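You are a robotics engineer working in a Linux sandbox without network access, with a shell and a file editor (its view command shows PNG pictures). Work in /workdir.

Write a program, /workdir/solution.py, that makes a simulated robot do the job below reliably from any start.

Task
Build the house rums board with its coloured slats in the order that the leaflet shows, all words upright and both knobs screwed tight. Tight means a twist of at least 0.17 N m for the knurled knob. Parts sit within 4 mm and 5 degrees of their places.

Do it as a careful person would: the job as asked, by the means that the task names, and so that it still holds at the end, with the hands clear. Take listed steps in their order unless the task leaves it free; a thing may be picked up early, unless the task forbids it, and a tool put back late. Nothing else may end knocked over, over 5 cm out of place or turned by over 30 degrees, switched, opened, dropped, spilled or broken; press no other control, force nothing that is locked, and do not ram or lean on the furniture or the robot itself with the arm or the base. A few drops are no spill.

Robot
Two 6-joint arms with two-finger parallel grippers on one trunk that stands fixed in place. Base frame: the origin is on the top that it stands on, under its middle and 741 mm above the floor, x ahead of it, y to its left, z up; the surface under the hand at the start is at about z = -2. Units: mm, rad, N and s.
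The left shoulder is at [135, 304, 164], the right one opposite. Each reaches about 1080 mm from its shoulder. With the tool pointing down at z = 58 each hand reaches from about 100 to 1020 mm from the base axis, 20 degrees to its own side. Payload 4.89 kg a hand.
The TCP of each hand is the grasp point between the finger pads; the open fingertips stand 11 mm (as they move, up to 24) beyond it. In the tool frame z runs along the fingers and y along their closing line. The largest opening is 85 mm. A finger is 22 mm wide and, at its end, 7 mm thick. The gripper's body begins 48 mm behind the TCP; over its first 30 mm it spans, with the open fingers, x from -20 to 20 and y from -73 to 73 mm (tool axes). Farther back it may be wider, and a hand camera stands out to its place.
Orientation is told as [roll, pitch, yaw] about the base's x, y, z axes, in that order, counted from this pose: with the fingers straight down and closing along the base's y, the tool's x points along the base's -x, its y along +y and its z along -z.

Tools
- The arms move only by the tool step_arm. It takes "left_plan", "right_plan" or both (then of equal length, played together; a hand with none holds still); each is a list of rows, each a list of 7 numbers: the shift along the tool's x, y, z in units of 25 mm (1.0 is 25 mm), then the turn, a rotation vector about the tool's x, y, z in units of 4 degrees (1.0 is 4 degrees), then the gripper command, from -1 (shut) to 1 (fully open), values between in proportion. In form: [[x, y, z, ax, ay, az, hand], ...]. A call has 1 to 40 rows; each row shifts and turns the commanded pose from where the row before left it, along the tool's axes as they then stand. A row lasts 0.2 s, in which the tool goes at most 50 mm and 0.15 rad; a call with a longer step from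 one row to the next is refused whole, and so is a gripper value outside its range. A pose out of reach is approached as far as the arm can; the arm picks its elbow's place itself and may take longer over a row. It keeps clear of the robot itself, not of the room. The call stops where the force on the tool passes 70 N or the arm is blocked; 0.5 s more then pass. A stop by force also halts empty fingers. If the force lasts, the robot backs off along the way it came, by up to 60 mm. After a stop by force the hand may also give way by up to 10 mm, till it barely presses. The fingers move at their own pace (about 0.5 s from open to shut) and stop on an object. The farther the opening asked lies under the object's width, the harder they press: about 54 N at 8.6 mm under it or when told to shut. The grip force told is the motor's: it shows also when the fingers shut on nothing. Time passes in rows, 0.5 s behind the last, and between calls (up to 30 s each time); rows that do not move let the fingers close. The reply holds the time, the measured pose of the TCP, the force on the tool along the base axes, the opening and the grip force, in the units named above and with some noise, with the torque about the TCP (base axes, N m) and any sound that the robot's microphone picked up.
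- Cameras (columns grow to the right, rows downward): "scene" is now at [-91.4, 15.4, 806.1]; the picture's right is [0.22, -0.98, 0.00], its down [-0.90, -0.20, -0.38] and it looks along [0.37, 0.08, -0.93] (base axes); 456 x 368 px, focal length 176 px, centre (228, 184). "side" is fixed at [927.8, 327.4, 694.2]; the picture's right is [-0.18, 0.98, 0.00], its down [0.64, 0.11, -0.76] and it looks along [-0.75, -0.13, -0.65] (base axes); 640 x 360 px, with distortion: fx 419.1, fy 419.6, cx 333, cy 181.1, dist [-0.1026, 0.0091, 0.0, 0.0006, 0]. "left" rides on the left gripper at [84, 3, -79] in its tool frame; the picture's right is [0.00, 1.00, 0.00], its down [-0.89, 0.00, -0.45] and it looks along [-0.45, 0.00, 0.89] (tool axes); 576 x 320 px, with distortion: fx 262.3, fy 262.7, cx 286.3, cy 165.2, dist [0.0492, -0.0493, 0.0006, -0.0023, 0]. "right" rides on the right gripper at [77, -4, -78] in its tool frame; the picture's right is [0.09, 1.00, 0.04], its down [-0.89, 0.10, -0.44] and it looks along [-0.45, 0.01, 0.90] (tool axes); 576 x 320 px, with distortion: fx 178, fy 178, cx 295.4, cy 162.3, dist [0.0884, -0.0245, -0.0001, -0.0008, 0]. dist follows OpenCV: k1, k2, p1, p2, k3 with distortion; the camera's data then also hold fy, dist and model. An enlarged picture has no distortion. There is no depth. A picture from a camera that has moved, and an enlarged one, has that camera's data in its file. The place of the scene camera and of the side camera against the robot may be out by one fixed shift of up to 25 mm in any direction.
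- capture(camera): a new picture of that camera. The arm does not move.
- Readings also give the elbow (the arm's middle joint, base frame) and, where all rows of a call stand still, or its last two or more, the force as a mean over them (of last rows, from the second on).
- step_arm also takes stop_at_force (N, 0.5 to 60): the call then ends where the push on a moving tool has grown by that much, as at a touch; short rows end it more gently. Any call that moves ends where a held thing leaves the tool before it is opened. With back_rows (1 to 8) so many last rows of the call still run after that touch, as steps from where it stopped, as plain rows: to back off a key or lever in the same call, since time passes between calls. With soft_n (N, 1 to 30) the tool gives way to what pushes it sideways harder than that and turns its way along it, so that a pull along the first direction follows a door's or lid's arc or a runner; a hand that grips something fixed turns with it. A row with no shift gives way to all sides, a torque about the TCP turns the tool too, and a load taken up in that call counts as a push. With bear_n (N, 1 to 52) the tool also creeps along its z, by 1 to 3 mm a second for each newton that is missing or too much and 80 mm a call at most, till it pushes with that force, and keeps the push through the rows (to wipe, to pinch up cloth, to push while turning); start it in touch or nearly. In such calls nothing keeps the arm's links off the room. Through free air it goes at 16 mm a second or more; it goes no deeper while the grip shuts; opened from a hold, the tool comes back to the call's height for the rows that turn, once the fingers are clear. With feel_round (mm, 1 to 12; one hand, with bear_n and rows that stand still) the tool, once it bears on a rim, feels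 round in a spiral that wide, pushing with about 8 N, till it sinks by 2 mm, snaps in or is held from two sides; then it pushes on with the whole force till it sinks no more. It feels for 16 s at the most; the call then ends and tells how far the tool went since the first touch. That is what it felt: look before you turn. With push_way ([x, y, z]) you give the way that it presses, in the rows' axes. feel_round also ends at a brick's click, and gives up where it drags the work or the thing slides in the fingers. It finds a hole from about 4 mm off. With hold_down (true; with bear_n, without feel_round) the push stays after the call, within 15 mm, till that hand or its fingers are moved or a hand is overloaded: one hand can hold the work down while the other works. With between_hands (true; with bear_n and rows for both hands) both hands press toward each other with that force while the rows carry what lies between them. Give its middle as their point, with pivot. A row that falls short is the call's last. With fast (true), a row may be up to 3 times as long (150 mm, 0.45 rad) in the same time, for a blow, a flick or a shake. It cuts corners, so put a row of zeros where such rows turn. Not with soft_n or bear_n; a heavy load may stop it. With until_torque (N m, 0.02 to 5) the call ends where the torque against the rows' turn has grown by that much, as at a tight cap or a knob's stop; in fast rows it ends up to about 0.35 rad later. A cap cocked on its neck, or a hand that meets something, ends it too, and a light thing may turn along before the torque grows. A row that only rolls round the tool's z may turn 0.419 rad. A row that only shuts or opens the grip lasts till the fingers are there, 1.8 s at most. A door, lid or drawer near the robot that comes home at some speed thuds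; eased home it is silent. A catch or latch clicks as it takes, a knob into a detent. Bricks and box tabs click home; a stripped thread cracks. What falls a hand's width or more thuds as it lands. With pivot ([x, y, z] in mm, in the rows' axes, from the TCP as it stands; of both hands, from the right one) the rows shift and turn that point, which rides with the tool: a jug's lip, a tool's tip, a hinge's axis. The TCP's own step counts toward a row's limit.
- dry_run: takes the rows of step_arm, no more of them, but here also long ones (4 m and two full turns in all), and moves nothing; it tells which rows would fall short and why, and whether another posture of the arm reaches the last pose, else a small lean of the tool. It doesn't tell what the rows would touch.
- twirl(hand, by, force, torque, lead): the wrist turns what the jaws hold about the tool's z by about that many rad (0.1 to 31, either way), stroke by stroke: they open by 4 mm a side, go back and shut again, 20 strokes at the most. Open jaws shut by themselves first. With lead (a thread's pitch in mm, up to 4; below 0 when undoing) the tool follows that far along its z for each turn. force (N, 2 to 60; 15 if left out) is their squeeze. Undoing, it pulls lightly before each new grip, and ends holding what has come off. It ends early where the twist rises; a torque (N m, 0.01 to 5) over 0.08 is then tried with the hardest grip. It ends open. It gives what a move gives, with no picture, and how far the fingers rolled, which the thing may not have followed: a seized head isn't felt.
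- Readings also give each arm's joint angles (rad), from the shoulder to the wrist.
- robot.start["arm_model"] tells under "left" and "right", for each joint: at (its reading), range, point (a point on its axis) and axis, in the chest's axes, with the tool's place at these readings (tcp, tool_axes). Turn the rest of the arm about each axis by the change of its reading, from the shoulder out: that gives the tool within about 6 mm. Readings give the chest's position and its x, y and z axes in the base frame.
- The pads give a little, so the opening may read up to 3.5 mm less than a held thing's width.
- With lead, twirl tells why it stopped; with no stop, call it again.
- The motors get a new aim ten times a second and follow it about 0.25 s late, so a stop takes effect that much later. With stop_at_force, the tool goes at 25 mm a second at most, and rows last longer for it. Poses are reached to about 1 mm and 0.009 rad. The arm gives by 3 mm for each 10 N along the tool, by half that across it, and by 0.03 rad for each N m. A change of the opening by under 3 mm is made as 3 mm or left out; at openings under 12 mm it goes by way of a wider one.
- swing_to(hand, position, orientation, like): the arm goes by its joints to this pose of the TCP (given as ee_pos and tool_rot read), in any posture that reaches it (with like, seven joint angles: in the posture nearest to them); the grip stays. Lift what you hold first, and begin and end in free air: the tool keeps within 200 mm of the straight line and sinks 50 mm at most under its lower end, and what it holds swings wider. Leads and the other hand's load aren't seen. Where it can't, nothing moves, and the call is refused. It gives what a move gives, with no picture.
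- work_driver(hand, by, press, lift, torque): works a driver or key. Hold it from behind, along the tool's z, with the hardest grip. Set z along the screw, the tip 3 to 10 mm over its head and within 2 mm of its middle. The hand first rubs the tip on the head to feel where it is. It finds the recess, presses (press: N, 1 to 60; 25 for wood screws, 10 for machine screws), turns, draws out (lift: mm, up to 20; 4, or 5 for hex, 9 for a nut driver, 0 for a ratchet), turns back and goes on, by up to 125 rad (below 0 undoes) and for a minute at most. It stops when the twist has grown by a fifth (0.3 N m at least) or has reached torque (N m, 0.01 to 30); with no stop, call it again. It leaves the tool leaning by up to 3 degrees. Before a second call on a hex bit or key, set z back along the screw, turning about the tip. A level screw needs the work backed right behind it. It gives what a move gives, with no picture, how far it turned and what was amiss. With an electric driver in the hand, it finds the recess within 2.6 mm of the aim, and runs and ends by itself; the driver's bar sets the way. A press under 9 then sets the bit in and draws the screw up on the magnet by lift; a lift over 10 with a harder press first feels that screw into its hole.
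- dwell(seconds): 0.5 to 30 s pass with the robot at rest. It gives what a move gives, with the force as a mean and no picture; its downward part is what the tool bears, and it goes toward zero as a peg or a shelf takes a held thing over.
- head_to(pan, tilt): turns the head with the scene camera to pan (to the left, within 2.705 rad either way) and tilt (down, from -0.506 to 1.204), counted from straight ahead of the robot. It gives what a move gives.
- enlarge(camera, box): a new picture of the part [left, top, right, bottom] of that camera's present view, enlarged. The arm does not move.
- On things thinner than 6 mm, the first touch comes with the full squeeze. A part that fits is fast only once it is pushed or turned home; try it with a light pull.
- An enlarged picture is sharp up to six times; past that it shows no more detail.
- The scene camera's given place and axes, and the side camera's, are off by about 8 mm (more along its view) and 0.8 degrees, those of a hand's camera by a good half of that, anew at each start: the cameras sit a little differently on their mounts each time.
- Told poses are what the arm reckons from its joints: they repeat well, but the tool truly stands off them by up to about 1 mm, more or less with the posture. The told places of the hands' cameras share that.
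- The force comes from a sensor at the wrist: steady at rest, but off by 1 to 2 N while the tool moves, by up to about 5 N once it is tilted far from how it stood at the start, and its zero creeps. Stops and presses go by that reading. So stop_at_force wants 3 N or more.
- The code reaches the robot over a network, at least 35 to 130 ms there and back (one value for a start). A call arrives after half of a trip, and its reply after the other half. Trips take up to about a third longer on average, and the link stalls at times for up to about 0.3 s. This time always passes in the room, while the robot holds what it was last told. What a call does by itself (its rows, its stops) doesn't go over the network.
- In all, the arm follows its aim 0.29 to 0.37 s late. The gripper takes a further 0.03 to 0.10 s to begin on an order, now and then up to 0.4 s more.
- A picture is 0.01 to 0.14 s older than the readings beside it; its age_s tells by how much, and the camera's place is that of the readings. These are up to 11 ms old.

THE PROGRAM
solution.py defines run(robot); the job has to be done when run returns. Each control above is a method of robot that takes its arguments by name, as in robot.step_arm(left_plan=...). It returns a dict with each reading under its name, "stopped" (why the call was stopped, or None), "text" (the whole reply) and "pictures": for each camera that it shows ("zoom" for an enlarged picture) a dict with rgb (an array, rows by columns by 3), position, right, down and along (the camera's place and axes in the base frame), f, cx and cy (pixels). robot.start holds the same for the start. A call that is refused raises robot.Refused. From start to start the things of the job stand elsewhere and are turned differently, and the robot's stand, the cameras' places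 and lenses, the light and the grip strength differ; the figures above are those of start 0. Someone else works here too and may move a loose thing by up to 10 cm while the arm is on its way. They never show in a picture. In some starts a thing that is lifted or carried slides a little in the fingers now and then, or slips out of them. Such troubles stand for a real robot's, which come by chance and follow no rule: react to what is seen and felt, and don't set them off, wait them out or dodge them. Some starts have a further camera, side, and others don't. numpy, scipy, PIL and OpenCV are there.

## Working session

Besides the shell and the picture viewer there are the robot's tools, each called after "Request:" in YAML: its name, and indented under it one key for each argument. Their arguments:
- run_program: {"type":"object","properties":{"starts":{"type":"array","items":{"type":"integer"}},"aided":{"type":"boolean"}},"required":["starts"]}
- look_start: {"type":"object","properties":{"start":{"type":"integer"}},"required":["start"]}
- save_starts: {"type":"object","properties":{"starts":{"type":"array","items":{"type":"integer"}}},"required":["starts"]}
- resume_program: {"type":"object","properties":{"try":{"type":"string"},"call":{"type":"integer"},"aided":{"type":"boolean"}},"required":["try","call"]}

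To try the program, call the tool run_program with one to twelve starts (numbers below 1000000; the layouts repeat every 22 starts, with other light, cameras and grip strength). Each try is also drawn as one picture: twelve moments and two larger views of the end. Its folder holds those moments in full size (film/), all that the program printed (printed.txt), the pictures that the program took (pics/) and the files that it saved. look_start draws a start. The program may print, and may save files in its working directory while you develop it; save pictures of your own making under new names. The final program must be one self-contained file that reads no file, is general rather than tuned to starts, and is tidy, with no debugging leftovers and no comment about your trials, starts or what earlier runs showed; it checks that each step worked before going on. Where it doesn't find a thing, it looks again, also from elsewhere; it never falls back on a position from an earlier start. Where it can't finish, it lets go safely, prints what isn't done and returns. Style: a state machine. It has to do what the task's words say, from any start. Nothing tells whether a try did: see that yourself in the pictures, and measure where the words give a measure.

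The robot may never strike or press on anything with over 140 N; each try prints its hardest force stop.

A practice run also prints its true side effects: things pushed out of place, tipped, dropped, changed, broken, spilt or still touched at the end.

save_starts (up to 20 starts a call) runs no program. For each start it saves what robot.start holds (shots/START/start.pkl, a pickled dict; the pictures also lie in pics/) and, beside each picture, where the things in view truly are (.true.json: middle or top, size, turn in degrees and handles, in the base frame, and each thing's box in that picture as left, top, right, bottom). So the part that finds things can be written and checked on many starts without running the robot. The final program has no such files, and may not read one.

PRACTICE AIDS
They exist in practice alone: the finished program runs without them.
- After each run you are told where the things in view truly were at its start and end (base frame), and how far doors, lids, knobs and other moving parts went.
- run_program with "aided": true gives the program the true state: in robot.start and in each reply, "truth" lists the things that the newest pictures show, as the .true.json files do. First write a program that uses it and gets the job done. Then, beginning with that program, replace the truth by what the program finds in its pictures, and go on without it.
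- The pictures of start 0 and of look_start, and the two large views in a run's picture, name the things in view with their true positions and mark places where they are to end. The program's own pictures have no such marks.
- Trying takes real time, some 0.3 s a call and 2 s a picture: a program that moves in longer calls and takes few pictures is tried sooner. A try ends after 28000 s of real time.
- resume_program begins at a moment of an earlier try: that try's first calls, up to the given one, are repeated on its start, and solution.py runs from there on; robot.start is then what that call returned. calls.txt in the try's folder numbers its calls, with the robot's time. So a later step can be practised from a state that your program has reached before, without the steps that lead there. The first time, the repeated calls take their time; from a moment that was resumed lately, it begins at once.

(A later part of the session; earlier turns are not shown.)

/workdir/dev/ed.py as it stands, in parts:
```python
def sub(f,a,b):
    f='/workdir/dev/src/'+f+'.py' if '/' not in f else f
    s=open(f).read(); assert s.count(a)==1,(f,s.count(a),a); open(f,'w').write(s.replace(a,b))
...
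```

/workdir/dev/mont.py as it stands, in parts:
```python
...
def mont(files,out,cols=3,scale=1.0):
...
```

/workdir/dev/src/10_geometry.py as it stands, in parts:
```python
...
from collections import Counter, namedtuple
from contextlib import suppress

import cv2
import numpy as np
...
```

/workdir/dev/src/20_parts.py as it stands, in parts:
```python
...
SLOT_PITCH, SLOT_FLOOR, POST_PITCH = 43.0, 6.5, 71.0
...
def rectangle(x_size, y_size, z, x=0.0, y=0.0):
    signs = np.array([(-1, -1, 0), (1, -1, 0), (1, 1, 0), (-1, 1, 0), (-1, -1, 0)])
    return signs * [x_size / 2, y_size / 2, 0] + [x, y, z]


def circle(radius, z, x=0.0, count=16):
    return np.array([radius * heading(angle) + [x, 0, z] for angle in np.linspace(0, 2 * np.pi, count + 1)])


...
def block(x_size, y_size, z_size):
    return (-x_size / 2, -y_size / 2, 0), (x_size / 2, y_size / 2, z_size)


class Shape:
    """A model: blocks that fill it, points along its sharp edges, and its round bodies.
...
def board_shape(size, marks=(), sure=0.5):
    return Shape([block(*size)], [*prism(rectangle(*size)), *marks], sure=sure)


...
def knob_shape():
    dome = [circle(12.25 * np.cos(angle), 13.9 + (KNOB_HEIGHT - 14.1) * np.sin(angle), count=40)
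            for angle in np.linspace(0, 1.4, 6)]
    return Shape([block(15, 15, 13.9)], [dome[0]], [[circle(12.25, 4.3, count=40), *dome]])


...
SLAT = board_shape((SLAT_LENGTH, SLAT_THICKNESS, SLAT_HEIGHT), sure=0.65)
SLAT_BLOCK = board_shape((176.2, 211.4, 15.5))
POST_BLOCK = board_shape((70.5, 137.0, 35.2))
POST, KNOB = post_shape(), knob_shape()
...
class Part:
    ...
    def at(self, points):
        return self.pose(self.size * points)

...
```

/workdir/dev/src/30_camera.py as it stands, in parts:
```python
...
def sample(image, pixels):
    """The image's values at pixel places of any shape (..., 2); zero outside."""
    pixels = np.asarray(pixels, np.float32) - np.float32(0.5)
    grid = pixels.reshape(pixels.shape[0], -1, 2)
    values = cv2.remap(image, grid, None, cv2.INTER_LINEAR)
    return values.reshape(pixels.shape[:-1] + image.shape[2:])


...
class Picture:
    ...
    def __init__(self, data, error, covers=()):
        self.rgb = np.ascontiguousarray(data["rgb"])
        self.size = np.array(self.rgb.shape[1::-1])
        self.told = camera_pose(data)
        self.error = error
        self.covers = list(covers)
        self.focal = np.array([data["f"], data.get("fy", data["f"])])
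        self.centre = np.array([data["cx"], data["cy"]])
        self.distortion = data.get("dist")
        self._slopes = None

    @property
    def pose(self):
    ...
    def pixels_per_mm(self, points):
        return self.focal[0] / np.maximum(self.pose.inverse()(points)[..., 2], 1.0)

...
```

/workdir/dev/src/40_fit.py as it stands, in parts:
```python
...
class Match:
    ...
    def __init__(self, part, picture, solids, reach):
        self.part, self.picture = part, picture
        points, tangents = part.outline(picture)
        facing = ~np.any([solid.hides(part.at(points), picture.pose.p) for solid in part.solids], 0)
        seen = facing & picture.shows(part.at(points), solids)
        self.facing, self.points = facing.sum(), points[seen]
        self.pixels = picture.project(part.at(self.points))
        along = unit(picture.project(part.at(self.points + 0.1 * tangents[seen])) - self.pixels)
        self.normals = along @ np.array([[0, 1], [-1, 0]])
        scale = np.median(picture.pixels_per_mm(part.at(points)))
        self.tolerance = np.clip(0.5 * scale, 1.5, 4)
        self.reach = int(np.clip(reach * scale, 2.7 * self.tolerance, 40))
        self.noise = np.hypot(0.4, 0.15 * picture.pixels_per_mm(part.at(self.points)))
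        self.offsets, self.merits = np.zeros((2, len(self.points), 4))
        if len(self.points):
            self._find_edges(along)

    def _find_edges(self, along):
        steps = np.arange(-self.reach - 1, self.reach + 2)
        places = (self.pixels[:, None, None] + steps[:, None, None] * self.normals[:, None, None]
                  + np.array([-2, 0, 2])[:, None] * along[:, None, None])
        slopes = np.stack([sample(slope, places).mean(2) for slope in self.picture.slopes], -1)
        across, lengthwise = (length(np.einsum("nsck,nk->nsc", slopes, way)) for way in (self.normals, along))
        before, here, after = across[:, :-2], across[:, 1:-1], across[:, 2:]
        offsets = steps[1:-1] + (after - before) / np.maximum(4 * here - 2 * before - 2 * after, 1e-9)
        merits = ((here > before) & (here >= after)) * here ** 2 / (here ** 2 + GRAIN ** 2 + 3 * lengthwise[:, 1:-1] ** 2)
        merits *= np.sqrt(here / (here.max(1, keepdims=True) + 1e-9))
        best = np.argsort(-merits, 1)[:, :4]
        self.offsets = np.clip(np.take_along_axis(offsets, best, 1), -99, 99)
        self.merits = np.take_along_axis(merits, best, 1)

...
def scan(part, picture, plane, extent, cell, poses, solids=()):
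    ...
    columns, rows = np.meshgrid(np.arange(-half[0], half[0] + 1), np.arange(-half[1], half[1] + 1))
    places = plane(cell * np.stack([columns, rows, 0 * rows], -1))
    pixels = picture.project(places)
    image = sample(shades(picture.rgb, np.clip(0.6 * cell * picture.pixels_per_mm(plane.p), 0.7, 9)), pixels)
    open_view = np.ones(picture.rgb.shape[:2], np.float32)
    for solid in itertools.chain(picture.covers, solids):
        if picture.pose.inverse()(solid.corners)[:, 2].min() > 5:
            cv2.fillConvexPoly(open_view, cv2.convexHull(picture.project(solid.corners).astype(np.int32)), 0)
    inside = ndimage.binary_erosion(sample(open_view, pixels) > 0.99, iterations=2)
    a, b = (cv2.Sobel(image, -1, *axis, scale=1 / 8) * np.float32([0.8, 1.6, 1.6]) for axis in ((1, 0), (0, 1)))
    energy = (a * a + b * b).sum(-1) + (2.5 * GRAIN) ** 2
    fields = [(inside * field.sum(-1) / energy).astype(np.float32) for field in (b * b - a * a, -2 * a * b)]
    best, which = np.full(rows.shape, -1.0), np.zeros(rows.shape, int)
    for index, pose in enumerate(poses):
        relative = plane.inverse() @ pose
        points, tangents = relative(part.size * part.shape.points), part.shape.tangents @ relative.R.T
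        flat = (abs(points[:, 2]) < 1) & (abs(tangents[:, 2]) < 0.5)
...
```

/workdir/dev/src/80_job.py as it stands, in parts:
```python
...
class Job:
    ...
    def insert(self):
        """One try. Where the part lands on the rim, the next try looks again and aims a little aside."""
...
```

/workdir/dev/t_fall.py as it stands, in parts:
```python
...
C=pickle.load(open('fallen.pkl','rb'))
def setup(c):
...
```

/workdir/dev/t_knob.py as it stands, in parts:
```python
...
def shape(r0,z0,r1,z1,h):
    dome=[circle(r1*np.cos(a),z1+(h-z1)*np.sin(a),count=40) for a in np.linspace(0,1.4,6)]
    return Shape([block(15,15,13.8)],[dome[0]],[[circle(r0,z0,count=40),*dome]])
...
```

```bash
cd /workdir && sed -n 290,545p dev/src/80_job.py
```

```text
        else:
            arm.rise(LIFT)
        return self.carry

    # States: taking it on.

    @property
    def seat(self):
        return self.step.frame @ self.plan.seat

    @property
    def height(self):
        """Of the part over its seat."""
        return self.step.part.pose.p[2] - self.seat.p[2]

    def tool_for(self, height):
        """The tool's pose that holds the part at a height over its seat."""
        return self.seat.shifted(height * Z) @ self.step.part.local.inverse()

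    def shift_to(self, height):
        """The same by a mere shift, which the arm makes more exactly."""
        return self.plan.arm.aim.shifted(self.seat.p + height * Z - self.step.part.pose.p)

    def fit_in_hand(self, views):
        """Finds how the part sits in the fingers, in which it may have slid down or tipped."""
        arm, part = self.plan.arm, self.step.part
        large = part.shape is not KNOB      # a small part's distance from the camera doesn't show
        spread = np.multiply(IN_HAND, (large or self.gauged, 1, not self.gauged, large, large, large))
        start, pads = part.pose, arm.pose @ Pose(12 * Z)
        guesses = [start.shifted(-slide * Z) for slide in ((0,) if self.gauged else (0, 5, 10, 15))]
        lever = np.cross(Z, part.middle - pads.p) @ pads.R[:, 1]
        if part.shape is not KNOB:
            most = 8 if abs(lever) > 30 else 2
            guesses += [start.turned(np.copysign(0.05, lever) * count * pads.R[:, 1], pads.p)
                        for count in range(-2, most + 1) if count]
        tries = []
        for part.pose in guesses:
            self.bench.refine(part, views, spread, (3, 2, 1), pads)
            support = np.mean([self.bench.support([part], view) for view in views])
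            tries.append((support - 0.003 * length(part.pose.p - start.p) - 0.1 * start.angle_to(part.pose), part.pose))
        part.pose = max(tries, key=first)[1]

    def carry(self):
        self.tries, self.gauged = 0, False
        return {BOARD: self.offer, OTHER_HAND: self.hand_over, TABLE: self.set_down}[self.plan.target]

    def hold_over_seat(self, height):
        arm = self.plan.arm
        arm.travel(self.tool_for(height))
        self.fit_in_hand([arm.camera.capture(), self.head_view([arm.load])])
        arm.move(self.tool_for(height))

    def hand_over(self):
        """Holds the part out, upright, for the other hand to take."""
        giver = self.plan.arm
        self.hold_over_seat(0)
        plan = Planner(self.step).best([giver.partner], BOARD, giver.balls(giver.pose, giver.width))
        if not plan:
            raise Setback(f"the other hand doesn't reach the {giver.load.name}")
        self.plan = plan
        return self.approach

    def set_down(self):
        arm, step = self.plan.arm, self.step
        self.hold_over_seat(70)
        if not arm.feel(self.tool_for(-5), force=4, step=3) or self.height > 6:
            raise Setback(f"the {step.part.name} does not stand on the table")
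        arm.let_go()
        step.part.give_to(None)
        step.part.pose, self.detour = self.seat, None
        arm.rise(40, step=15)
        return self.locate

    # States: putting it in.

    def offer(self):
        """Takes the part to beside the board, and looks at both from there."""
        bench, arm, step = self.bench, self.plan.arm, self.step
        clear = bench.table + step.size * (SOCKET_FLOOR + STUD_TOP) + 30 - self.seat.p[2]
        room = Room(arm, bench.obstacles([step.part]))
        sides = [self.tool_for(clear) @ Pose(side * 55 * Y) for side in (-1, 1)]
        sides.sort(key=lambda pose: length(level(pose.p) - WORK_MIDDLE))
        arm.travel(next((pose for pose in sides if room.reaches(pose, load=arm.load_points)), self.tool_for(clear)))
        before, view = self.seat, arm.camera.capture()
        if not bench.track(bench.foot, view):
            raise Setback("the foot is not where it was")
        if length(self.seat.p - before.p) > 15:
            return self.choose
        views = [view, self.head_view([step.part, *bench.with_riders(bench.foot)])]
        bench.refine(bench.foot, views, also=[numbers_freedom(self.head.error, HEAD_DRIFT)])
        self.fit_in_hand(views)
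        arm.move(self.tool_for(clear))
        return self.gauge if step.part.shape is KNOB else self.align

    def confirm_board(self):
        """Returns a picture from the hand and one from the head, if the board still stands where it stood."""
        bench = self.bench
        views = [self.plan.arm.camera.capture(), self.head_view([self.step.part, *bench.with_riders(bench.foot)])]
        if max(bench.support(bench.landmarks(bench.foot), view) for view in views) < 0.4:
            raise Setback("the foot is not where it was")
        return views

    def gauge(self):
        """A knob sinks only a little onto its stud. A touch on the rail gives the height to compare that with."""
        arm, knob = self.plan.arm, self.step.part
        inward = 0.45 * level(self.bench.foot.pose.p - self.seat.p)
        arm.move(self.shift_to(self.height).shifted(inward))
        if not (arm.feel(self.shift_to(4).shifted(inward)) or arm.feel(self.shift_to(-12).shifted(inward), force=4, step=3)):
            raise Setback("the knob does not touch the rail")
        knob.pose, self.gauged = knob.pose.shifted(-self.height * Z), True
        arm.rise(self.step.entry + self.step.look_height, step=15)
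        return self.align

    def align(self):
        arm, step = self.plan.arm, self.step
        if arm.feel(self.shift_to(step.entry + step.look_height)):
            arm.rise(step.look_height)
        views = [arm.camera.close_up(step.joint()), *self.confirm_board()]
        step.fit_joint(views, [numbers_freedom(self.head.error, HEAD_DRIFT)])
        self.fit_in_hand(views)
        if self.tool_for(0).angle_to(arm.pose) > 0.015:
            arm.feel(self.tool_for(step.entry + step.look_height))
        return self.insert

    def insert(self):
        """One try. Where the part lands on the rim, the next try looks again and aims a little aside."""
        arm, step = self.plan.arm, self.step
        nudge = step.play * turn(arm.aim.yaw * Z) @ (*NUDGES[self.tries], 0)
        if not arm.feel(self.shift_to(step.entry + 3).shifted(nudge)):
            arm.feel(self.shift_to(step.entry - 8).shifted(nudge), force=4, step=3)
        if self.height < step.entry - 1.8:
            if step.part.shape is KNOB:
                self.tries = 0
                return self.screw
            arm.feel(arm.aim.shifted(((step.release or -5) - self.height) * Z), force=8)
            if self.height < step.entry - 20:
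                return self.release
        self.gauged = step.part.shape is KNOB or step.part.shape is POST and self.height > step.entry - 1.8
        if self.gauged:
            step.part.pose = step.part.pose.shifted(min(0, step.entry - self.height) * Z)
        arm.rise(max(4, step.entry + 4 - self.height))
        self.tries += 1
        if self.tries == len(NUDGES):
            raise Setback(f"the {step.part.name} does not go in")
        return self.align

    def screw(self):
        """Runs the knob down its thread."""
        arm, knob = self.plan.arm, self.step.part
        arm.load = None
        knob.give_to(self.bench.foot)
        self.tries += 1
        if self.tries > 7:
            raise Setback("the knob does not get tight")
        stopped = arm.twirl(by=20, lead=1.0, torque=0.15)
        if arm.width < self.plan.grip.width - 5:
            self.miss(knob)
        return self.tighten if stopped else self.screw

    def tighten(self):
        """Turns on bit by bit till the twist is there, leaning on the board so that it doesn't turn along."""
        arm = self.plan.arm
        arm.travel(fingers_down(arm.aim.p, arm.polar(arm.aim)[0] + 1.8), 0)
        if abs(arm.grip(0) - self.plan.grip.width) > 3.5:
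            self.miss(self.step.part)
        twists = [0, arm.bear(7)]
        while np.mean(twists[-2:]) < TIGHT and len(twists) < 30:
            twists.append(arm.bear(0, 0.04 if twists[-1] > TIGHT else 0.12))
        arm.bear(-7)
        return self.release if np.mean(twists[-2:]) >= TIGHT else self.screw

    def release(self):
        arm, step = self.plan.arm, self.step
        if arm.load:
            self.confirm_board()
        arm.let_go()
        step.part.give_to(self.bench.foot)
        step.part.pose = self.seat
        arm.rise(max(40, step.entry + 10), step=15)
        return self.check

    # States: checking, and ending.

    def board_views(self):
        """The board aslant from the front or the back, and from the head."""
        bench, foot = self.bench, self.bench.foot
        board = [*bench.with_riders(foot), *([self.step.part] if self.step else [])]
        yaws = foot.pose.yaw + np.radians((90, -90))
        camera = self.look_at(foot.at(110 * Z), 340, yaws, (-0.45, 0))
        views = [camera.close_up(np.vstack([part.corners for part in board]))] if camera else []
        views.append(self.head_view(board))
        if not bench.track(foot, views[0]):
            raise Setback("the foot is not where it was")
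        bench.refine(foot, views, also=[numbers_freedom(self.head.error, HEAD_DRIFT)])
        return views

    def sits_well(self, step, views):
        part, board = step.part, Pose(step.part.middle, self.bench.foot.pose.R)
        self.bench.refine(part, views, (step.play, 0.6 * step.play, 3, 0.004, 0.01, 0.01), (5, 3, 2), board)
        return step.seated() and max(self.bench.support([part], view) for view in views) > part.shape.sure

    def check(self):
        step = self.step
        step.part.give_to(self.bench.foot)
        if not self.sits_well(step, self.board_views()):
            self.miss(step.part)
        step.done, self.setbacks = True, 0
        return self.locate if self.step else self.inspect

    def inspect(self):
        """Compares the finished board with the leaflet."""
        views = self.board_views()
        rows = [step for step in self.steps if step.part.shape is SLAT]
        order = pair_colours(self.wanted, [views[0].shade_of(step.part.flesh) for step in rows])
        for step in self.steps:
            step.done = rows[order[rows.index(step)]] is step if step in rows else self.sits_well(step, views)
        return self.finish

    def recover(self):
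        """Frees the hands, and starts again with a look at how things stand now."""
        if self.plan and self.step:
            self.step.failures[self.plan[:3]] += 1
        self.plan = None
        for arm in sorted(self.arms, key=lambda arm: bool(arm.load)):
            if arm.load and abs(arm.grip(0) - arm.hold.width) > 5:
                self.bench.lose(arm.load)
                arm.load = None
            if not arm.load and arm.opening == 0:
                arm.let_go()
            if not arm.parked:
                arm.follow([arm.aim.shifted(40 * Z) if arm.load else arm.aim @ HOVER], step=6)
        return self.survey if self.head in self.calibrated else self.find_foot

    def finish(self):
        """Puts down what is still held, clears the hands away, and tells what isn't done."""
        for arm in sorted(self.arms, key=lambda arm: bool(arm.load)):
            with suppress(Setback, self.robot.Refused):
                if arm.load:
                    self.step.failures.clear()
                    self.plan = Planner(self.step).best([arm], TABLE)
                    if self.plan:
                        self.hold_over_seat(70)
                    arm.feel(arm.aim.shifted((self.bench.table - 5 - arm.load.corners[:, 2].min()) * Z), step=3)
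                arm.let_go()
                arm.park()
        undone = [step.name for step in self.steps if not step.done] if self.steps else ["all of the board"]
        print(f"Not done: {', '.join(undone)}." if undone else "The board is built.")


def run(robot):
    Job(robot).run()
```

```bash
cd /workdir && for f in dev/build.sh dev/h_debug.py dev/h_drop.py dev/lib.py dev/t_fall.py dev/lg.sh dev/sh.py dev/ed.py dev/fallen.py dev/endstate.py; do echo "=== $f"; cat $f; done
```

```text
=== dev/build.sh
#!/bin/bash
cd /workdir; cat dev/src/*.py "$@" > solution.py; python3 -m pyflakes solution.py 2>/dev/null; python3 -m py_compile solution.py
=== dev/h_debug.py


# ===== debug harness =====
import pickle, time, traceback
np.set_printoptions(precision=1, suppress=True, linewidth=220)
class Spy:
    def __init__(s, r): s.r = r; s.start = r.start; s.Refused = r.Refused; s.T = []; s.n = 0; s.t = 0; s.log = open('log.txt', 'w')
    def __getattr__(s, name):
        f = getattr(s.r, name)
        def call(**k):
            s.n += 1; r = f(**k); s.t = r.get('time', s.t)
            if name in ('capture', 'enlarge'): s.T = r.get('truth') or []
            side = k.get('hand') or ('left' if 'left_plan' in k else 'right')
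            if name in ('step_arm', 'twirl', 'dwell', 'swing_to') or name == 'dry_run' and 'short' in r['text']:
                extra = [l[:170] for l in r['text'].split('\n') if not l.startswith(('left_', 'right_', 'time', 'chest', 'head', 'left joints', 'right joints'))][:3]
                L('   #%d %s %s' % (s.n, name, side[0]), {a: b for a, b in k.items() if 'plan' not in a and a != 'hand'} or '', *([r[side + '_' + x] for x in ('ee_pos', 'tool_rot', 'force', 'moment', 'width')] if side + '_width' in r else []), *extra)
            return r
        return call
def L(*a): print(*a, file=SPY.log, flush=True)
NAMES = dict(post='grooved', slat=' slat', knob='knob', rail='rail', foot='foot')
def miss(part):
    ts = [t for t in SPY.T if NAMES.get(part.name, part.name) in t['name']]
    if not ts: return ''
    t = min(ts, key=lambda t: length(part.middle - t['centre']))
    return 'ERR %s yaw %.1f tilt est %.1f true %s %s' % (part.pose.R.T @ (part.middle - t['centre']), np.degrees(wrap(2 * (part.pose.yaw - np.radians(t['yaw']))) / 2), np.degrees(np.arccos(np.clip(part.pose.R[2, 2], -1, 1))), t['tilt'], t['name'][:4])
SHOTS = []
def shot(self, data, _f=Camera._picture):
    p = _f(self, data)
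    if JOB.__dict__.get('bench'):
        B = JOB.bench
        SHOTS.append(dict(n=SPY.n, cam=self.name, state=STATE[0], png=cv2.imencode('.png', p.rgb)[1], position=p.told.p, right=p.told.R[:, 0], down=p.told.R[:, 1], along=p.told.R[:, 2], f=p.focal[0], fy=p.focal[1], cx=p.centre[0], cy=p.centre[1], dist=p.distortion,
            covers=[(b.inward.p, b.inward.R, b.half) for b in p.covers], error=self.error.copy(), truth=SPY.T, size=B.size[0], table=B.table, tools=[(a.pose.p, a.pose.R, a.width) for a in JOB.arms],
            parts=[(q.pose.p, q.pose.R, q.size[0], q in B.missing, getattr(q.holder, 'name', None) or getattr(q.holder, 'side', None)) for q in B.parts]))
    return p
Camera._picture = shot
DEPTH = [0]
def wrap_fit(name):
    f = getattr(Bench, name)
    def g(self, part, *a, **k):
        before = part.pose; DEPTH[0] += 1
        try: r = f(self, part, *a, **k)
        finally: DEPTH[0] -= 1
        if not DEPTH[0]:
            d = before.inverse() @ part.pose
            L('  ', name, part.name, '%.2f' % r, 'moved', d.p, np.degrees(turn_vector(d.R)), miss(part))
        return r
    setattr(Bench, name, g)
for _n in ('refine', 'search', 'recall', 'identify'): wrap_fit(_n)
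def fih(self, views, _f=Job.fit_in_hand):
    part = self.step.part; before = part.pose; DEPTH[0] += 1
    try: _f(self, views)
    finally: DEPTH[0] -= 1
    d = before.inverse() @ part.pose
    L('   inhand', part.name, ['%.2f' % self.bench.support([part], v) for v in views], 'moved', d.p, np.degrees(turn_vector(d.R)), miss(part))
Job.fit_in_hand = fih
def cb(self, _f=Job.confirm_board):
    v = _f(self); L('   confirm', ['%.2f' % self.bench.support(self.bench.landmarks(self.bench.foot), x) for x in v]); return v
Job.confirm_board = cb
def best(self, arms, target, giver=None, _f=Planner.best):
    t0 = time.process_time(); p = _f(self, arms, target, giver)
    L('   plan', target, 'cpu %.1f' % (time.process_time() - t0), *([p.arm.side, 'at', p.grip.tool.p, 'x', p.grip.tool.R[:, 0], 'z', p.grip.tool.R[:, 2], 'seat', (self.step.frame @ p.seat).p, 'polar', p.arm.polar(self.delivery(p)[0])] if p else [None]))
    if p and target != BOARD: print(self.step.name, target, end='; ')
    return p
Planner.best = best
def lose(self, part, _f=Bench.lose):
    if isinstance(part.holder, Arm):
        SPY.capture(camera='scene'); ts = [t for t in SPY.T if NAMES.get(part.name, part.name) in t['name']]
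        msg = 'DROP', part.name, 'from', part.middle.round(), [(t['centre'], t['yaw'], t['tilt']) for t in ts if t['tilt'] > 3 or len(ts) < 3]; L(*msg); print(*msg)
    _f(self, part)
Bench.lose = lose
STATE = ['']
def wrap_state(name):
    f = getattr(Job, name)
    def g(self):
        STATE[0] = name + (' ' + self.step.name if self.step else ''); L('==', STATE[0], 'call', SPY.n, 't %.0f' % SPY.t)
        try: return f(self)
        except Exception as e:
            L('!!', repr(e)); print(SPY.n, STATE[0], end=' '); raise
    setattr(Job, name, g)
for _n in STATES if 'STATES' in dir() else 'find_foot calibrate_hand calibrate_head set_down survey read choose locate look_around approach grasp carry gauge align insert screw tighten release check inspect finish recover hand_over examine make_room offer'.split():
    if hasattr(Job, _n): wrap_state(_n)
def run(robot):
    global SPY, JOB
    SPY = Spy(robot); t0 = time.time(); JOB = Job.__new__(Job)
    try:
        JOB.__init__(SPY); JOB.run()
    except Setback: pass
    except Exception: print(traceback.format_exc()[-900:]); L(traceback.format_exc())
    finally:
        print('calls', SPY.n, 't %.0f real %.0f cpu %.0f' % (SPY.t, time.time() - t0, time.process_time()))
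        pickle.dump(SHOTS, open('shots.pkl', 'wb'))
=== dev/h_drop.py

import random
def run(robot):
    global SPY, JOB
    SPY = Spy(robot); J = JOB = Job.__new__(Job); J.__init__(SPY); B = J.bench
    rnd = random.Random(int(robot.start['left_ee_pos'][0] * 10 + robot.start['pictures']['scene']['f'] * 100))
    posts = rnd.random() < 0.5
    try:
        state = J.find_foot
        while state != J.choose:
            try: state = state()
            except Setback: state = J.recover
        for step in J.steps:
            part = step.part; keep = part.shape is POST and not posts
            if posts and step.name in ('slat 3', 'slat 4', 'slat 5'): step.done = True; continue
            try:
                state = J.choose
                while state != J.carry: state = state()
                if keep:
                    while not step.done: state = state()
                    continue
                arm = J.plan.arm
                SPY.capture(camera='scene'); before = [t['centre'] for t in SPY.T]
                goal = fingers_down(B.foot.at(np.array([0, 0, 260.])), arm.aim.yaw + np.pi + rnd.uniform(-.7, .7)); goal.p[2] += -(arm.load.corners[:, 2].min() - arm.aim.p[2])
                way = arm.route(arm.aim, goal, arm.load_points)
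                poses = [arm.aim.toward(way[0], s / 6) for s in range(1, 7)] + way[1:-1]
                rows = arm._rows(poses)[:40]; i = rnd.randrange(len(rows))
                for r in rows[i:]: r[6] = 2 * max(13, arm.width + 4) / 85 - 1
                arm.reply = SPY.step_arm(**{arm.side + '_plan': rows}); arm.aim = arm.pose; arm.opening = 40; arm.load = None
                part.give_to(None); B.missing.append(part); arm.park()
                STATE[0] = 'fallen ' + step.name
                J.head.mosaic(WORK_AREA); SPY.capture(camera='scene')
                ts = [t for t in SPY.T if NAMES[part.name] in t['name']]
                t = max(ts, key=lambda t: min(length(np.subtract(t['centre'], b)) for b in before))
                print(step.name, '%d/%d' % (i, len(rows)), t['name'][:4], [int(x) for x in t['centre']], t['tilt'], end='; ')
                c = np.array(t['centre']); STATE[0] += ' ' + t['name'][:4]
                J.head.close_up(c + rectangle(260, 260, 0))
                for y in (90, -90):
                    cam = J.look_at(c, 300, np.radians(t['yaw'] + y + np.array([0, 30, -30])))
                    if cam: cam.close_up(c + rectangle(150, 150, 0) if part.shape is not KNOB else c + rectangle(50, 50, 0))
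            except (Setback, robot.Refused, ValueError) as e:
                print(step.name, str(e)[:30], end='; ')
                for a in J.arms:
                    if not a.parked: a.load = None; a.grip(40); a.follow([a.aim.shifted(40 * Z)])
            step.done = True
    except Exception: print(traceback.format_exc()[-900:])
    finally: pickle.dump(SHOTS, open('shots.pkl', 'wb'))
=== dev/lib.py
import glob,pickle,sys,time
sys.path.insert(0,'/workdir/dev')
for _f in sorted(glob.glob('/workdir/dev/src/*.py')): exec(compile(open(_f).read(),_f,'exec'))
from mont import mont
np.set_printoptions(precision=2,suppress=True,linewidth=200)
def data(s): return pickle.load(open(f'/workdir/dev/data/{s}.pkl','rb'))
def pic(d,err):
    cov=[]
    for p,R,h in d.get('covers',[]):
        b=Box(Pose(),-h,h); b.inward=Pose(p,R); cov.append(b)
    return Picture(d,err,cov)
def things(D,n): return [t for t in D['truth'] if n in t['name']]
def tpose(t): return upright([*t['centre'][:2],t['foot_top_z'][0]],np.radians(t['yaw']))
def overlay(p,parts,k=1,others=(),text=''):
    im=cv2.resize(p.rgb[:,:,::-1],None,fx=k,fy=k,interpolation=cv2.INTER_CUBIC)
    sol=[s for q in [*parts,*others] for s in q.solids]
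    for q in parts:
        m=Match(q,p,sol,1); g=(m.merits*np.exp(-(m.offsets/1.6)**2/2)).max(1)
        for u,v in zip(m.pixels,g): cv2.circle(im,tuple(int(round((x*k-.5)*8)) for x in u),7,(0,255,0) if v>.4 else (255,0,255),-1,cv2.LINE_AA,3)
    cv2.putText(im,text,(3,12),0,.45,(0,255,255)); return im
Picture.colours=lambda self,points:sample(self.rgb.astype(np.float32), self.project(points))
Match.support=property(lambda m:m.hits/max(1,len(m.points)))
def shots(run): return pickle.load(open(f'/workdir/runs/{run}/shots.pkl','rb'))
def scene(d):
    P=pic(dict(d,rgb=cv2.imdecode(d['png'],1)),d['error'].copy()); B=Bench(); B.size[:]=d['size']; B.table=d['table']
    for q,(p,R,sz,mis,h) in zip(B.parts,d['parts']):
        q.holder=None; q.pose=Pose(p,R); q.size[:]=sz
        if mis: B.missing.add(q)
    for q,(p,R,sz,mis,h) in zip(B.parts,d['parts']):
        q.give_to(next((o for o in B.parts if o.name==h),None)); q.held=h if h in('left','right') else None
    return P,B
class FakeRobot:
    Refused=KeyError
    def __init__(s,st): s.start=pickle.load(open(f'/workdir/shots/{st%22}/start.pkl','rb'))
    def capture(s,camera): return s.start
    def dry_run(s,**k): return {'text':''}
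def fake_job(run,state):
    d=[d for d in shots(run) if d['state']==state][-1]; P,B=scene(d); J=Job(FakeRobot(int(run.split('start')[1]))); J.bench=B
    for a in J.arms: a.aim=a.rest; a.parked=True
    return J,B,P
=== dev/t_fall.py
from lib import *
from multiprocessing import Pool
cv2.setNumThreads(1)
C=pickle.load(open('fallen.pkl','rb'))
def setup(c):
    S=shots(c['run']); P0,B0=scene([d for d in S if d['state']=='read'][-1]); M0=scene([d for d in S if d['state']=='survey' and len(d['png'])>300000][0])[0]
    P,B=scene(c['mosaic']); key=c['state'].split()[-1]
    last=[d for d in S if d['n']<c['mosaic']['n'] and d['state'].startswith('grasp')][-1]
    i=[k for k,(a,b) in enumerate(zip(last['parts'],c['mosaic']['parts'])) if b[3] and not a[3]][0]
    part=B.parts[i]; q=B0.parts[i]; pts=q.flesh[M0.shows(q.flesh,B0.solids([q]))]; part.haunts=[Pose(*last["parts"][i][:2])]; B.strays.add(part)
    z=scene(c['views'][0])[0]; ts=[t for t in c['mosaic']['truth']+c['views'][0]['truth'] if t['name'][:4]==key]
    t=min(ts,key=lambda t:length(z.project(np.array(t['centre']))-z.size/2))
    return P,B,part,t,ts
def centre(p): return p.at((p.shape.low+p.shape.high)/2)
def one(k):
    c=C[k]; P,B,part,t,ts=setup(c); t0=time.process_time(); was=part.middle
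    f=B.find(part,P); e=min((centre(part)-u['centre'] for u in ts),key=length)
    return k,f,part.pose.p,part.pose.R,'%d %s %s tilt %d found %d merit %.2f hue %.2f err %s up %s t %.0f'%(k,c['run'][4:],c['state'][7:],t['tilt'],f,B.merit(part,P),B.hue_gap(part,P,part.shade),e.round(),part.up,time.process_time()-t0),length(e[:2])
if __name__=='__main__':
    R=Pool(12).map(one,range(len(C)),1); pickle.dump(R,open('fall1.pkl','wb'))
    for r in R:
        if not r[1] or r[5]>15: print(r[4])
    print(sum(r[1] and r[5]<=15 for r in R),len(R))
=== dev/lg.sh
#!/bin/bash
# lg.sh run from to
sed -n "/$2/,/${3:-NEVER}/p" /workdir/runs/$1/log.txt | sed "s/step_arm //; s/{'stop_at_force': \([0-9.]*\)}/F\1/; s/stopped in row \([0-9]*\) .*force on the tool changed.*/TOUCH/; s/tilt est 0.0 true 0//; s/, /,/g; s/  */ /g; s/\[ /[/g; s/ \]/]/g" | cut -c1-${W:-190}
=== dev/sh.py
from lib import *
# sh.py cols scale run:n[,n..][r]   (r = raw)
ims=[]
for a in sys.argv[3:]:
    run,ns=a.split(':'); S=shots(run)
    for n in ns.split(','):
        raw=n.endswith('r'); d=[d for d in S if d['n']<=int(n.rstrip('r'))][-1]; P,B=scene(d)
        ims.append(overlay(P,[] if raw else B.known(),float(sys.argv[2]),text=f"{run} #{d['n']} {d['state']}"))
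mont(ims,'/workdir/dev/m.png',int(sys.argv[1]),1)
=== dev/ed.py
def sub(f,a,b):
    f='/workdir/dev/src/'+f+'.py' if '/' not in f else f
    s=open(f).read(); assert s.count(a)==1,(f,s.count(a),a); open(f,'w').write(s.replace(a,b))
def between(f,a,b,new):
    f='/workdir/dev/src/'+f+'.py' if '/' not in f else f
    s=open(f).read(); i=s.index(a); j=s.index(b,i) if b else len(s); open(f,'w').write(s[:i]+new+s[j:])
=== dev/fallen.py
from lib import *
def cases():
    out=[]
    for f in sorted(glob.glob('/workdir/runs/024_*')):
        r=f.split('/')[-1]; S=shots(r); cur=None
        for i,d in enumerate(S):
            w=d['state'].split()
            if w and w[0]=='fallen' and w[-1] in('mint','hibi','coff','coco','bana','titl','knur','groo'):
                if not cur or cur['state']!=d['state']:
                    j=i-1
                    cur=dict(run=r,state=d['state'],mosaic=S[j],views=[]); out.append(cur)
                cur['views'].append(d)
    return out
if __name__=='__main__':
    C=cases(); pickle.dump(C,open('fallen.pkl','wb')); print(len(C))
    ims=[]
    for c in C:
        if 'slat' in c['state'] and len(c['views'])>1:
            im=cv2.imdecode(c['views'][1]['png'],1)[:,88:488,::-1].copy(); cv2.putText(im,c['run'][4:]+c['state'][6:],(3,12),0,.45,(0,255,255)); ims.append(cv2.resize(im,None,fx=.7,fy=.7,interpolation=cv2.INTER_AREA))
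    mont(ims[:24],'m.png',6,1)
=== dev/endstate.py
from lib import *
import os
for r in sys.argv[1:]:
  for f in sorted(glob.glob(f'/workdir/runs/{r}*/shots.pkl')):
    S=pickle.load(open(f,'rb')); T=None
    for d in S[::-1]:
        if sum('knob' in t['name'] for t in d['truth'])==2 and any('foot' in t['name'] for t in d['truth']): T=d['truth']; break
    if not T: continue
    F=[t for t in T if 'foot' in t['name']][0]; P=[t for t in T if 'grooved' in t['name']]
    if len(P)<2: continue
    v=np.subtract(P[1]['centre'],P[0]['centre']); k=F['size'][0]/244.8
    fr=upright([*F['centre'][:2],F['foot_top_z'][0]],np.arctan2(v[1],v[0])).inverse()
    print(f.split('/')[-2],'k %.3f'%k,*['%s%s'%(t['name'][:2],(fr(t['centre'])/k).round(1)) for t in T if any(n in t['name'] for n in('groov','rail','knob'))])
```

```bash
cd /workdir/dev && cat > t_v.py <<'E'
from t_fall import *
ims=[]
seen={}
for k,c in enumerate(C):
    key=c['state'].split()[-1]
    if key in('knur','groo') or len(c['views'])<3: continue
    seen.setdefault(key,[]).append(k)
for key,ks in seen.items():
    for k in ks[:2]:
        im=cv2.imdecode(C[k]['views'][1]['png'],1)[:,88:488,::-1].copy(); cv2.putText(im,'%d '%k+C[k]['run'][4:]+C[k]['state'][6:],(3,12),0,.45,(0,255,255)); ims.append(im)
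print(seen)
mont(ims,'m.png',4,1)
E
python3 t_v.py; grep -h DROP /workdir/runs/02[2-7]_*/log.txt | cut -c1-200; ls /workdir/runs | tr '\n' ' ' | tail -c 900
```

```text
{'bana': [2, 19, 36, 61, 66, 71], 'titl': [3, 9, 16, 24, 31, 38, 44, 51, 56, 63, 68, 76], 'coff': [8, 20, 29, 43, 67, 72], 'mint': [14, 23, 27, 34, 41, 50, 53, 59, 75], 'hibi': [15, 22, 28, 37, 42, 49, 54, 62, 74], 'coco': [21, 30, 35, 55, 60]}
DROP slat from [246.  98. 302.] [([216.0, 121.0, 28.0], -55.0, 76)]
DROP slat from [290. 151. 299.] []
DROP knob from [ 161. -143.   27.] [([304.0, -59.0, 230.0], 83.0, 0), ([164.0, -140.0, 1.0], 81.0, 0)]
tart3 013_start4 013_start5 013_start6 013_start7 013_start8 013_start9 014_start12 014_start13 014_start14 014_start15 014_start16 014_start17 014_start18 014_start19 014_start20 014_start21 015_start2 016_start2 017_start2 018_start0 018_start10 018_start12 018_start14 018_start15 018_start2 018_start3 018_start4 018_start5 018_start6 018_start8 018_start9 019_start9 020_start2 021_start0 021_start6 021_start9 022_start0 022_start1 022_start10 022_start12 022_start13 022_start15 022_start19 022_start20 022_start21 022_start7 022_start8 022_start9 023_start1 024_start0 024_start11 024_start14 024_start16 024_start17 024_start18 024_start2 024_start21 024_start3 024_start4 024_start5 024_start6 025_start1 026_start13 027_start1 027_start12 027_start13 027_start19 027_start7 027_start8 028_start1 028_start20 028_start23 028_start35 028_start5 029_start0 029_start1 029_start13 029_start20 
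```

View /workdir/dev/m.png

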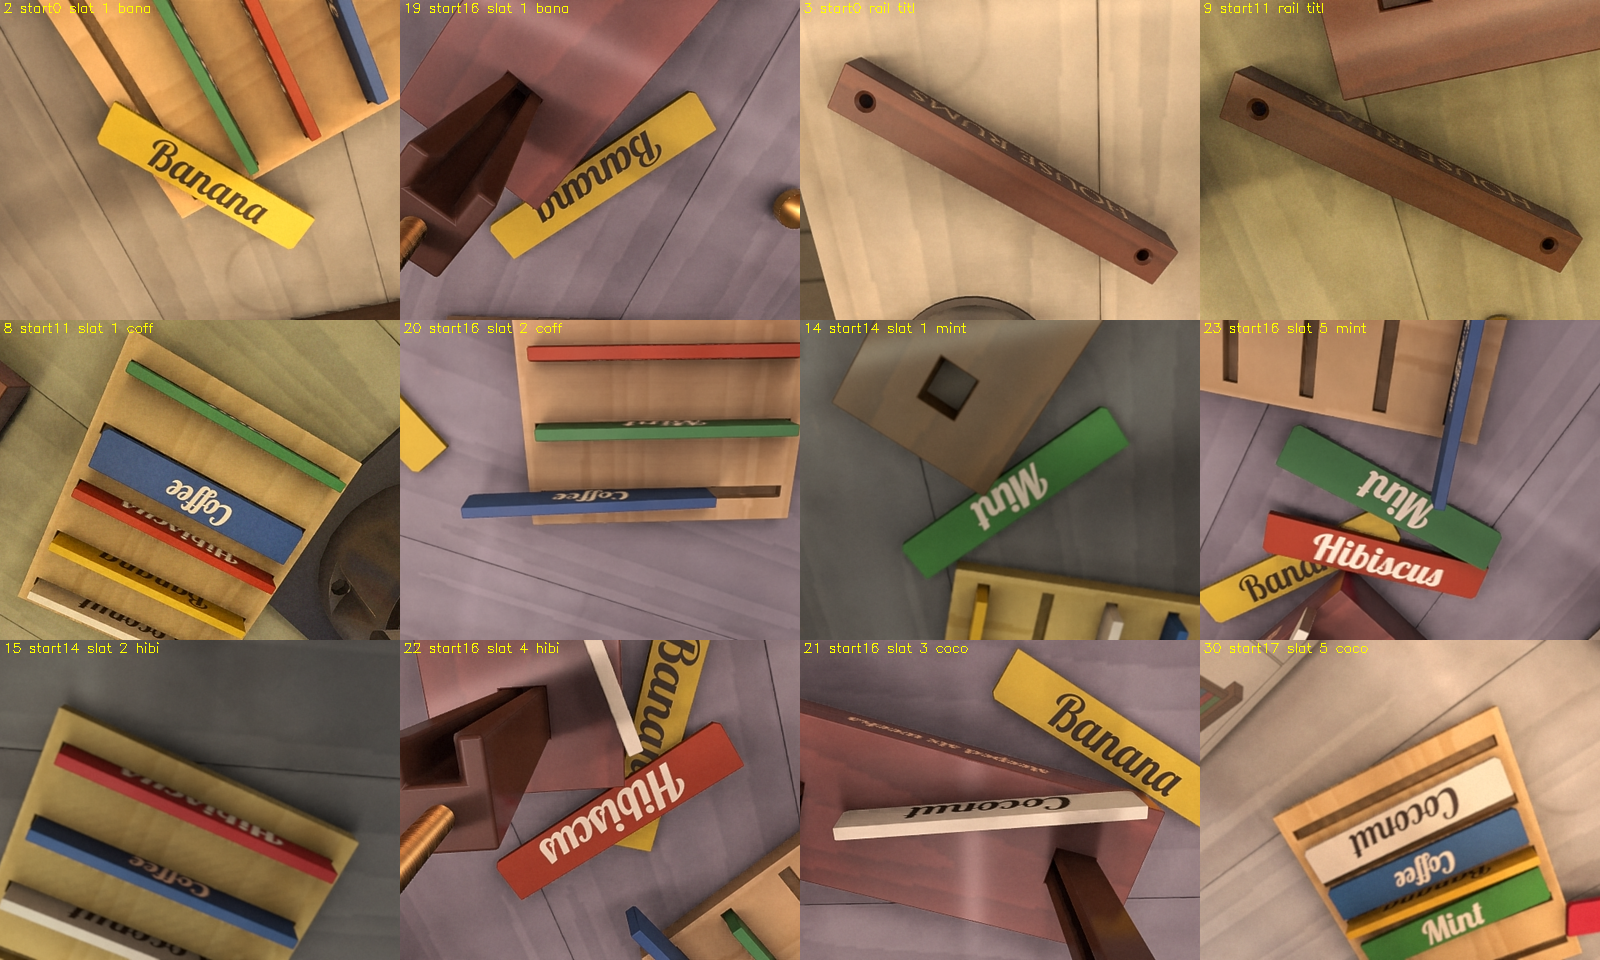

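```bash
cd /workdir/dev && cp -r src old/src_v3 && cat > /tmp/e.py <<'E'
import sys; sys.path.insert(0,'/workdir/dev')
from ed import *
sub('10_geometry','from contextlib import suppress\n','from contextlib import suppress\nfrom copy import copy\n')
sub('20_parts','''    return Shape([block(15, 15, 13.9)], [dome[0]], [[circle(12.25, 4.3, count=40), *dome]])''',
'''    rim, neck = circle(12.25, 4.3, count=40), circle(8.2, 0, count=24)
    blocks = [block(11, 11, 17), *(((-x, -y, 4.3), (x, y, 13.9)) for x, y in ((11, 5.2), (8.6, 8.6), (5.2, 11)))]
    return Shape(blocks, [dome[0], rim, neck, circle(4.2, 0)], [[neck, rim, *dome]])''')
sub('20_parts','''SLAT_BLOCK = board_shape((176.2, 211.4, 15.5))
POST_BLOCK = board_shape((70.5, 137.0, 35.2))''','''SLAT_BLOCK = board_shape((176.2, 211.4, 15.5), [rectangle(160, 8, 15.5, 0, row * SLOT_PITCH) for row in range(-2, 3)])
POST_BLOCK = board_shape((70.5, 137.0, 35.2), [rectangle(24.5, 22.5, 35.2, 0, side * POST_PITCH / 2) for side in (-1, 1)])''')
sub('30_camera','''        self._slopes = None

''','''        self.weights = np.ones(self.rgb.shape[:2], np.float32)      # of the edges that it shows
        self._slopes = None

''')
sub('40_fit','''        merits *= np.sqrt(here / (here.max(1, keepdims=True) + 1e-9))''','''        merits *= np.sqrt(here / (here.max(1, keepdims=True) + 1e-9)) * sample(self.picture.weights, places[:, 1:-1, 1])''')
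sub('40_fit','''        scale = np.median(picture.pixels_per_mm(part.at(points)))
''','''        scale = np.median(picture.pixels_per_mm(part.at(points)))
        self.strokes = np.stack([self.pixels + way * scale * along for way in (-4, 4)], 1)
''')
sub('40_fit','''    inside = ndimage.binary_erosion(sample(open_view, pixels) > 0.99, iterations=2)''','''    inside = ndimage.binary_erosion(sample(open_view, pixels) > 0.99, iterations=2) * sample(picture.weights, pixels)''')
E
python3 /tmp/e.py; cat t_survey.py; python3 - <<'E'
import sys; sys.path.insert(0,'/workdir/dev')
from t_fall import *
print(C[4]['views'][0]['truth'][:3])
for k,c in enumerate(C):
    P,B,part,t,ts=setup(c); print(k,c['run'][9:],c['state'][7:],t['tilt'],round(t['centre'][2]-B.table),len(c['views']),end=' | ')
E
```

```text
from lib import *
ims=[]
class Cam:
    def __init__(s,D,e): s.D,s.e=D,e
    def capture(s): return pic(s.D['wide'],s.e)
    def close_up(s,*a): return pic(s.D['leaflet'],s.e)
for s in map(int,sys.argv[1:]):
    D=data(s); err=np.zeros(6); t0=time.time(); B=Bench(); B.forget(); L=B.find_leaflet(Cam(D,err)); M=pic(D['mosaic'],err)
    B.find_size(M); B.forget(); B.missing.remove(B.leaflet); out=[]; off=None
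    for q in list(B.missing):
        ok=B.find(q,M); ts=things(D,q.name)
        d=min([level(q.pose.p-t['centre']-(0 if off is None else off)) for t in ts] or [np.zeros(3)],key=length)
        if off is None: off=d
        out.append('%s %.2f %.2f %2.0f'%(q.name[:2] if ok else '!!',B.support(B.with_riders(q),M),B.stands_out(q,M),length(d)))
    extra=[]
    for n,sh in(('k',KNOB),('r',RAIL),('s',SLAT),('f',FOOT)): extra.append(B.search(Part(n,sh,B.size),M))
    real=B.slat_shades(M); a,b=(pair_colours(B.drawn_shades(L,p),real) for p in(SLATS_IN_STEPS,SLATS_IN_RESULT))
    names=[min(things(D,' slat'),key=lambda t:length(level(B.slats[i].pose.p-off-t['centre'])))['name'][:3] for i in a]
    print(s,'%.2f'%B.size[0],' | '.join(out),np.array(extra),a==b,*names,'%.0fs'%(time.time()-t0))
    ims.append(overlay(M,B.known(),1,text=str(s)))
    u,v=np.meshgrid(np.arange(-70,20,.5),np.arange(92,8,-.5)); im=L.colours(B.leaflet.at(np.stack([u,v,0*u],-1)))[:,:,::-1]; im=np.clip(im/np.percentile(im,80,(0,1))*330,0,255).astype(np.uint8).copy()
    for i,n in enumerate(names): cv2.putText(im,n,(0,112-15*i),0,.45,(0,0,0))
    ims[-1]=im
mont(ims,'m.png',11,1)
[{'name': 'board foot', 'centre': [329.0, 148.0, 18.0], 'size': [236.0, 91.0, 40.0], 'yaw': 171.0, 'tilt': 0, 'foot_top_z': [-2.0, 38.0]}, {'name': 'grooved post', 'centre': [304.0, -141.0, 112.0], 'size': [23.0, 21.0, 213.0], 'yaw': 78.0, 'tilt': 0, 'foot_top_z': [5.0, 218.0]}, {'name': 'grooved post', 'centre': [366.0, -182.0, 126.0], 'size': [23.0, 21.0, 213.0], 'yaw': -101.0, 'tilt': 16, 'foot_top_z': [21.0, 232.0]}]
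0 0 post 1 groo 16 128 3 | 1 0 post 2 groo 0 114 3 | 2 0 slat 1 bana 90 18 3 | 3 0 rail titl 0 14 3 | 4 0 knob 1 knur 0 49 3 | 5 0 knob 2 knur 180 9 3 | 6 11 post 1 groo 0 119 3 | 7 11 post 2 groo 90 52 3 | 8 11 slat 1 coff 90 18 3 | 9 11 rail titl 0 14 3 | 10 11 knob 1 knur 0 8 3 | 11 11 knob 2 knur 0 8 3 | 12 14 post 1 groo 0 114 3 | 13 14 post 2 groo 101 25 3 | 14 14 slat 1 mint 90 2 3 | 15 14 slat 2 hibi 0 19 3 | 16 14 rail titl 0 13 3 | 17 14 knob 1 knur 180 8 3 | 18 14 knob 2 knur 180 8 3 | 19 16 slat 1 bana 90 3 3 | 20 16 slat 2 coff 5 28 3 | 21 16 slat 3 coco 0 58 3 | 22 16 slat 4 hibi 85 10 3 | 23 16 slat 5 mint 70 8 3 | 24 16 rail titl 0 15 3 | 25 16 knob 1 knur 0 9 3 | 26 16 knob 2 knur 0 9 3 | 27 17 slat 1 mint 90 18 3 | 28 17 slat 2 hibi 88 11 3 | 29 17 slat 3 coff 90 18 3 | 30 17 slat 5 coco 90 18 3 | 31 17 rail titl 102 24 3 | 32 17 knob 1 knur 0 9 3 | 33 17 knob 2 knur 180 9 3 | 34 18 slat 1 mint 90 17 3 | 35 18 slat 3 coco 0 19 3 | 36 18 slat 4 bana 94 11 3 | 37 18 slat 5 hibi 0 52 3 | 38 18 rail titl 90 11 3 | 39 18 knob 1 knur 0 8 3 | 40 18 knob 2 knur 180 8 3 | 41 2 slat 1 mint 90 18 3 | 42 2 slat 2 hibi 90 38 3 | 43 2 slat 5 coff 90 2 3 | 44 2 rail titl 0 13 3 | 45 2 knob 1 knur 90 11 3 | 46 2 knob 2 knur 0 8 3 | 47 21 post 1 groo 104 30 3 | 48 21 post 2 groo 102 25 3 | 49 21 slat 1 hibi 90 14 3 | 50 21 slat 2 mint 0 21 3 | 51 21 rail titl 90 13 3 | 52 21 knob 1 knur 0 9 3 | 53 3 slat 1 mint 90 17 3 | 54 3 slat 2 hibi 90 17 3 | 55 3 slat 3 coco 90 17 3 | 56 3 rail titl 0 13 3 | 57 3 knob 1 knur 0 8 3 | 58 3 knob 2 knur 0 48 3 | 59 4 slat 1 mint 92 11 3 | 60 4 slat 3 coco 0 21 3 | 61 4 slat 4 bana 0 30 3 | 62 4 slat 5 hibi 90 3 3 | 63 4 rail titl 90 12 3 | 64 5 post 1 groo 90 12 3 | 65 5 post 2 groo 90 11 3 | 66 5 slat 1 bana 7 24 3 | 67 5 slat 2 coff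 89 18 3 | 68 5 rail titl 90 13 3 | 69 5 knob 1 knur 0 9 3 | 70 5 knob 2 knur 180 9 3 | 71 6 slat 1 bana 90 12 3 | 72 6 slat 2 coff 88 23 3 | 73 6 slat 3 coco 4 26 1 | 74 6 slat 4 hibi 0 30 3 | 75 6 slat 5 mint 90 19 3 | 76 6 rail titl 90 13 3 | 77 6 knob 1 knur 90 12 3 | 78 6 knob 2 knur 0 9 3 | 
```

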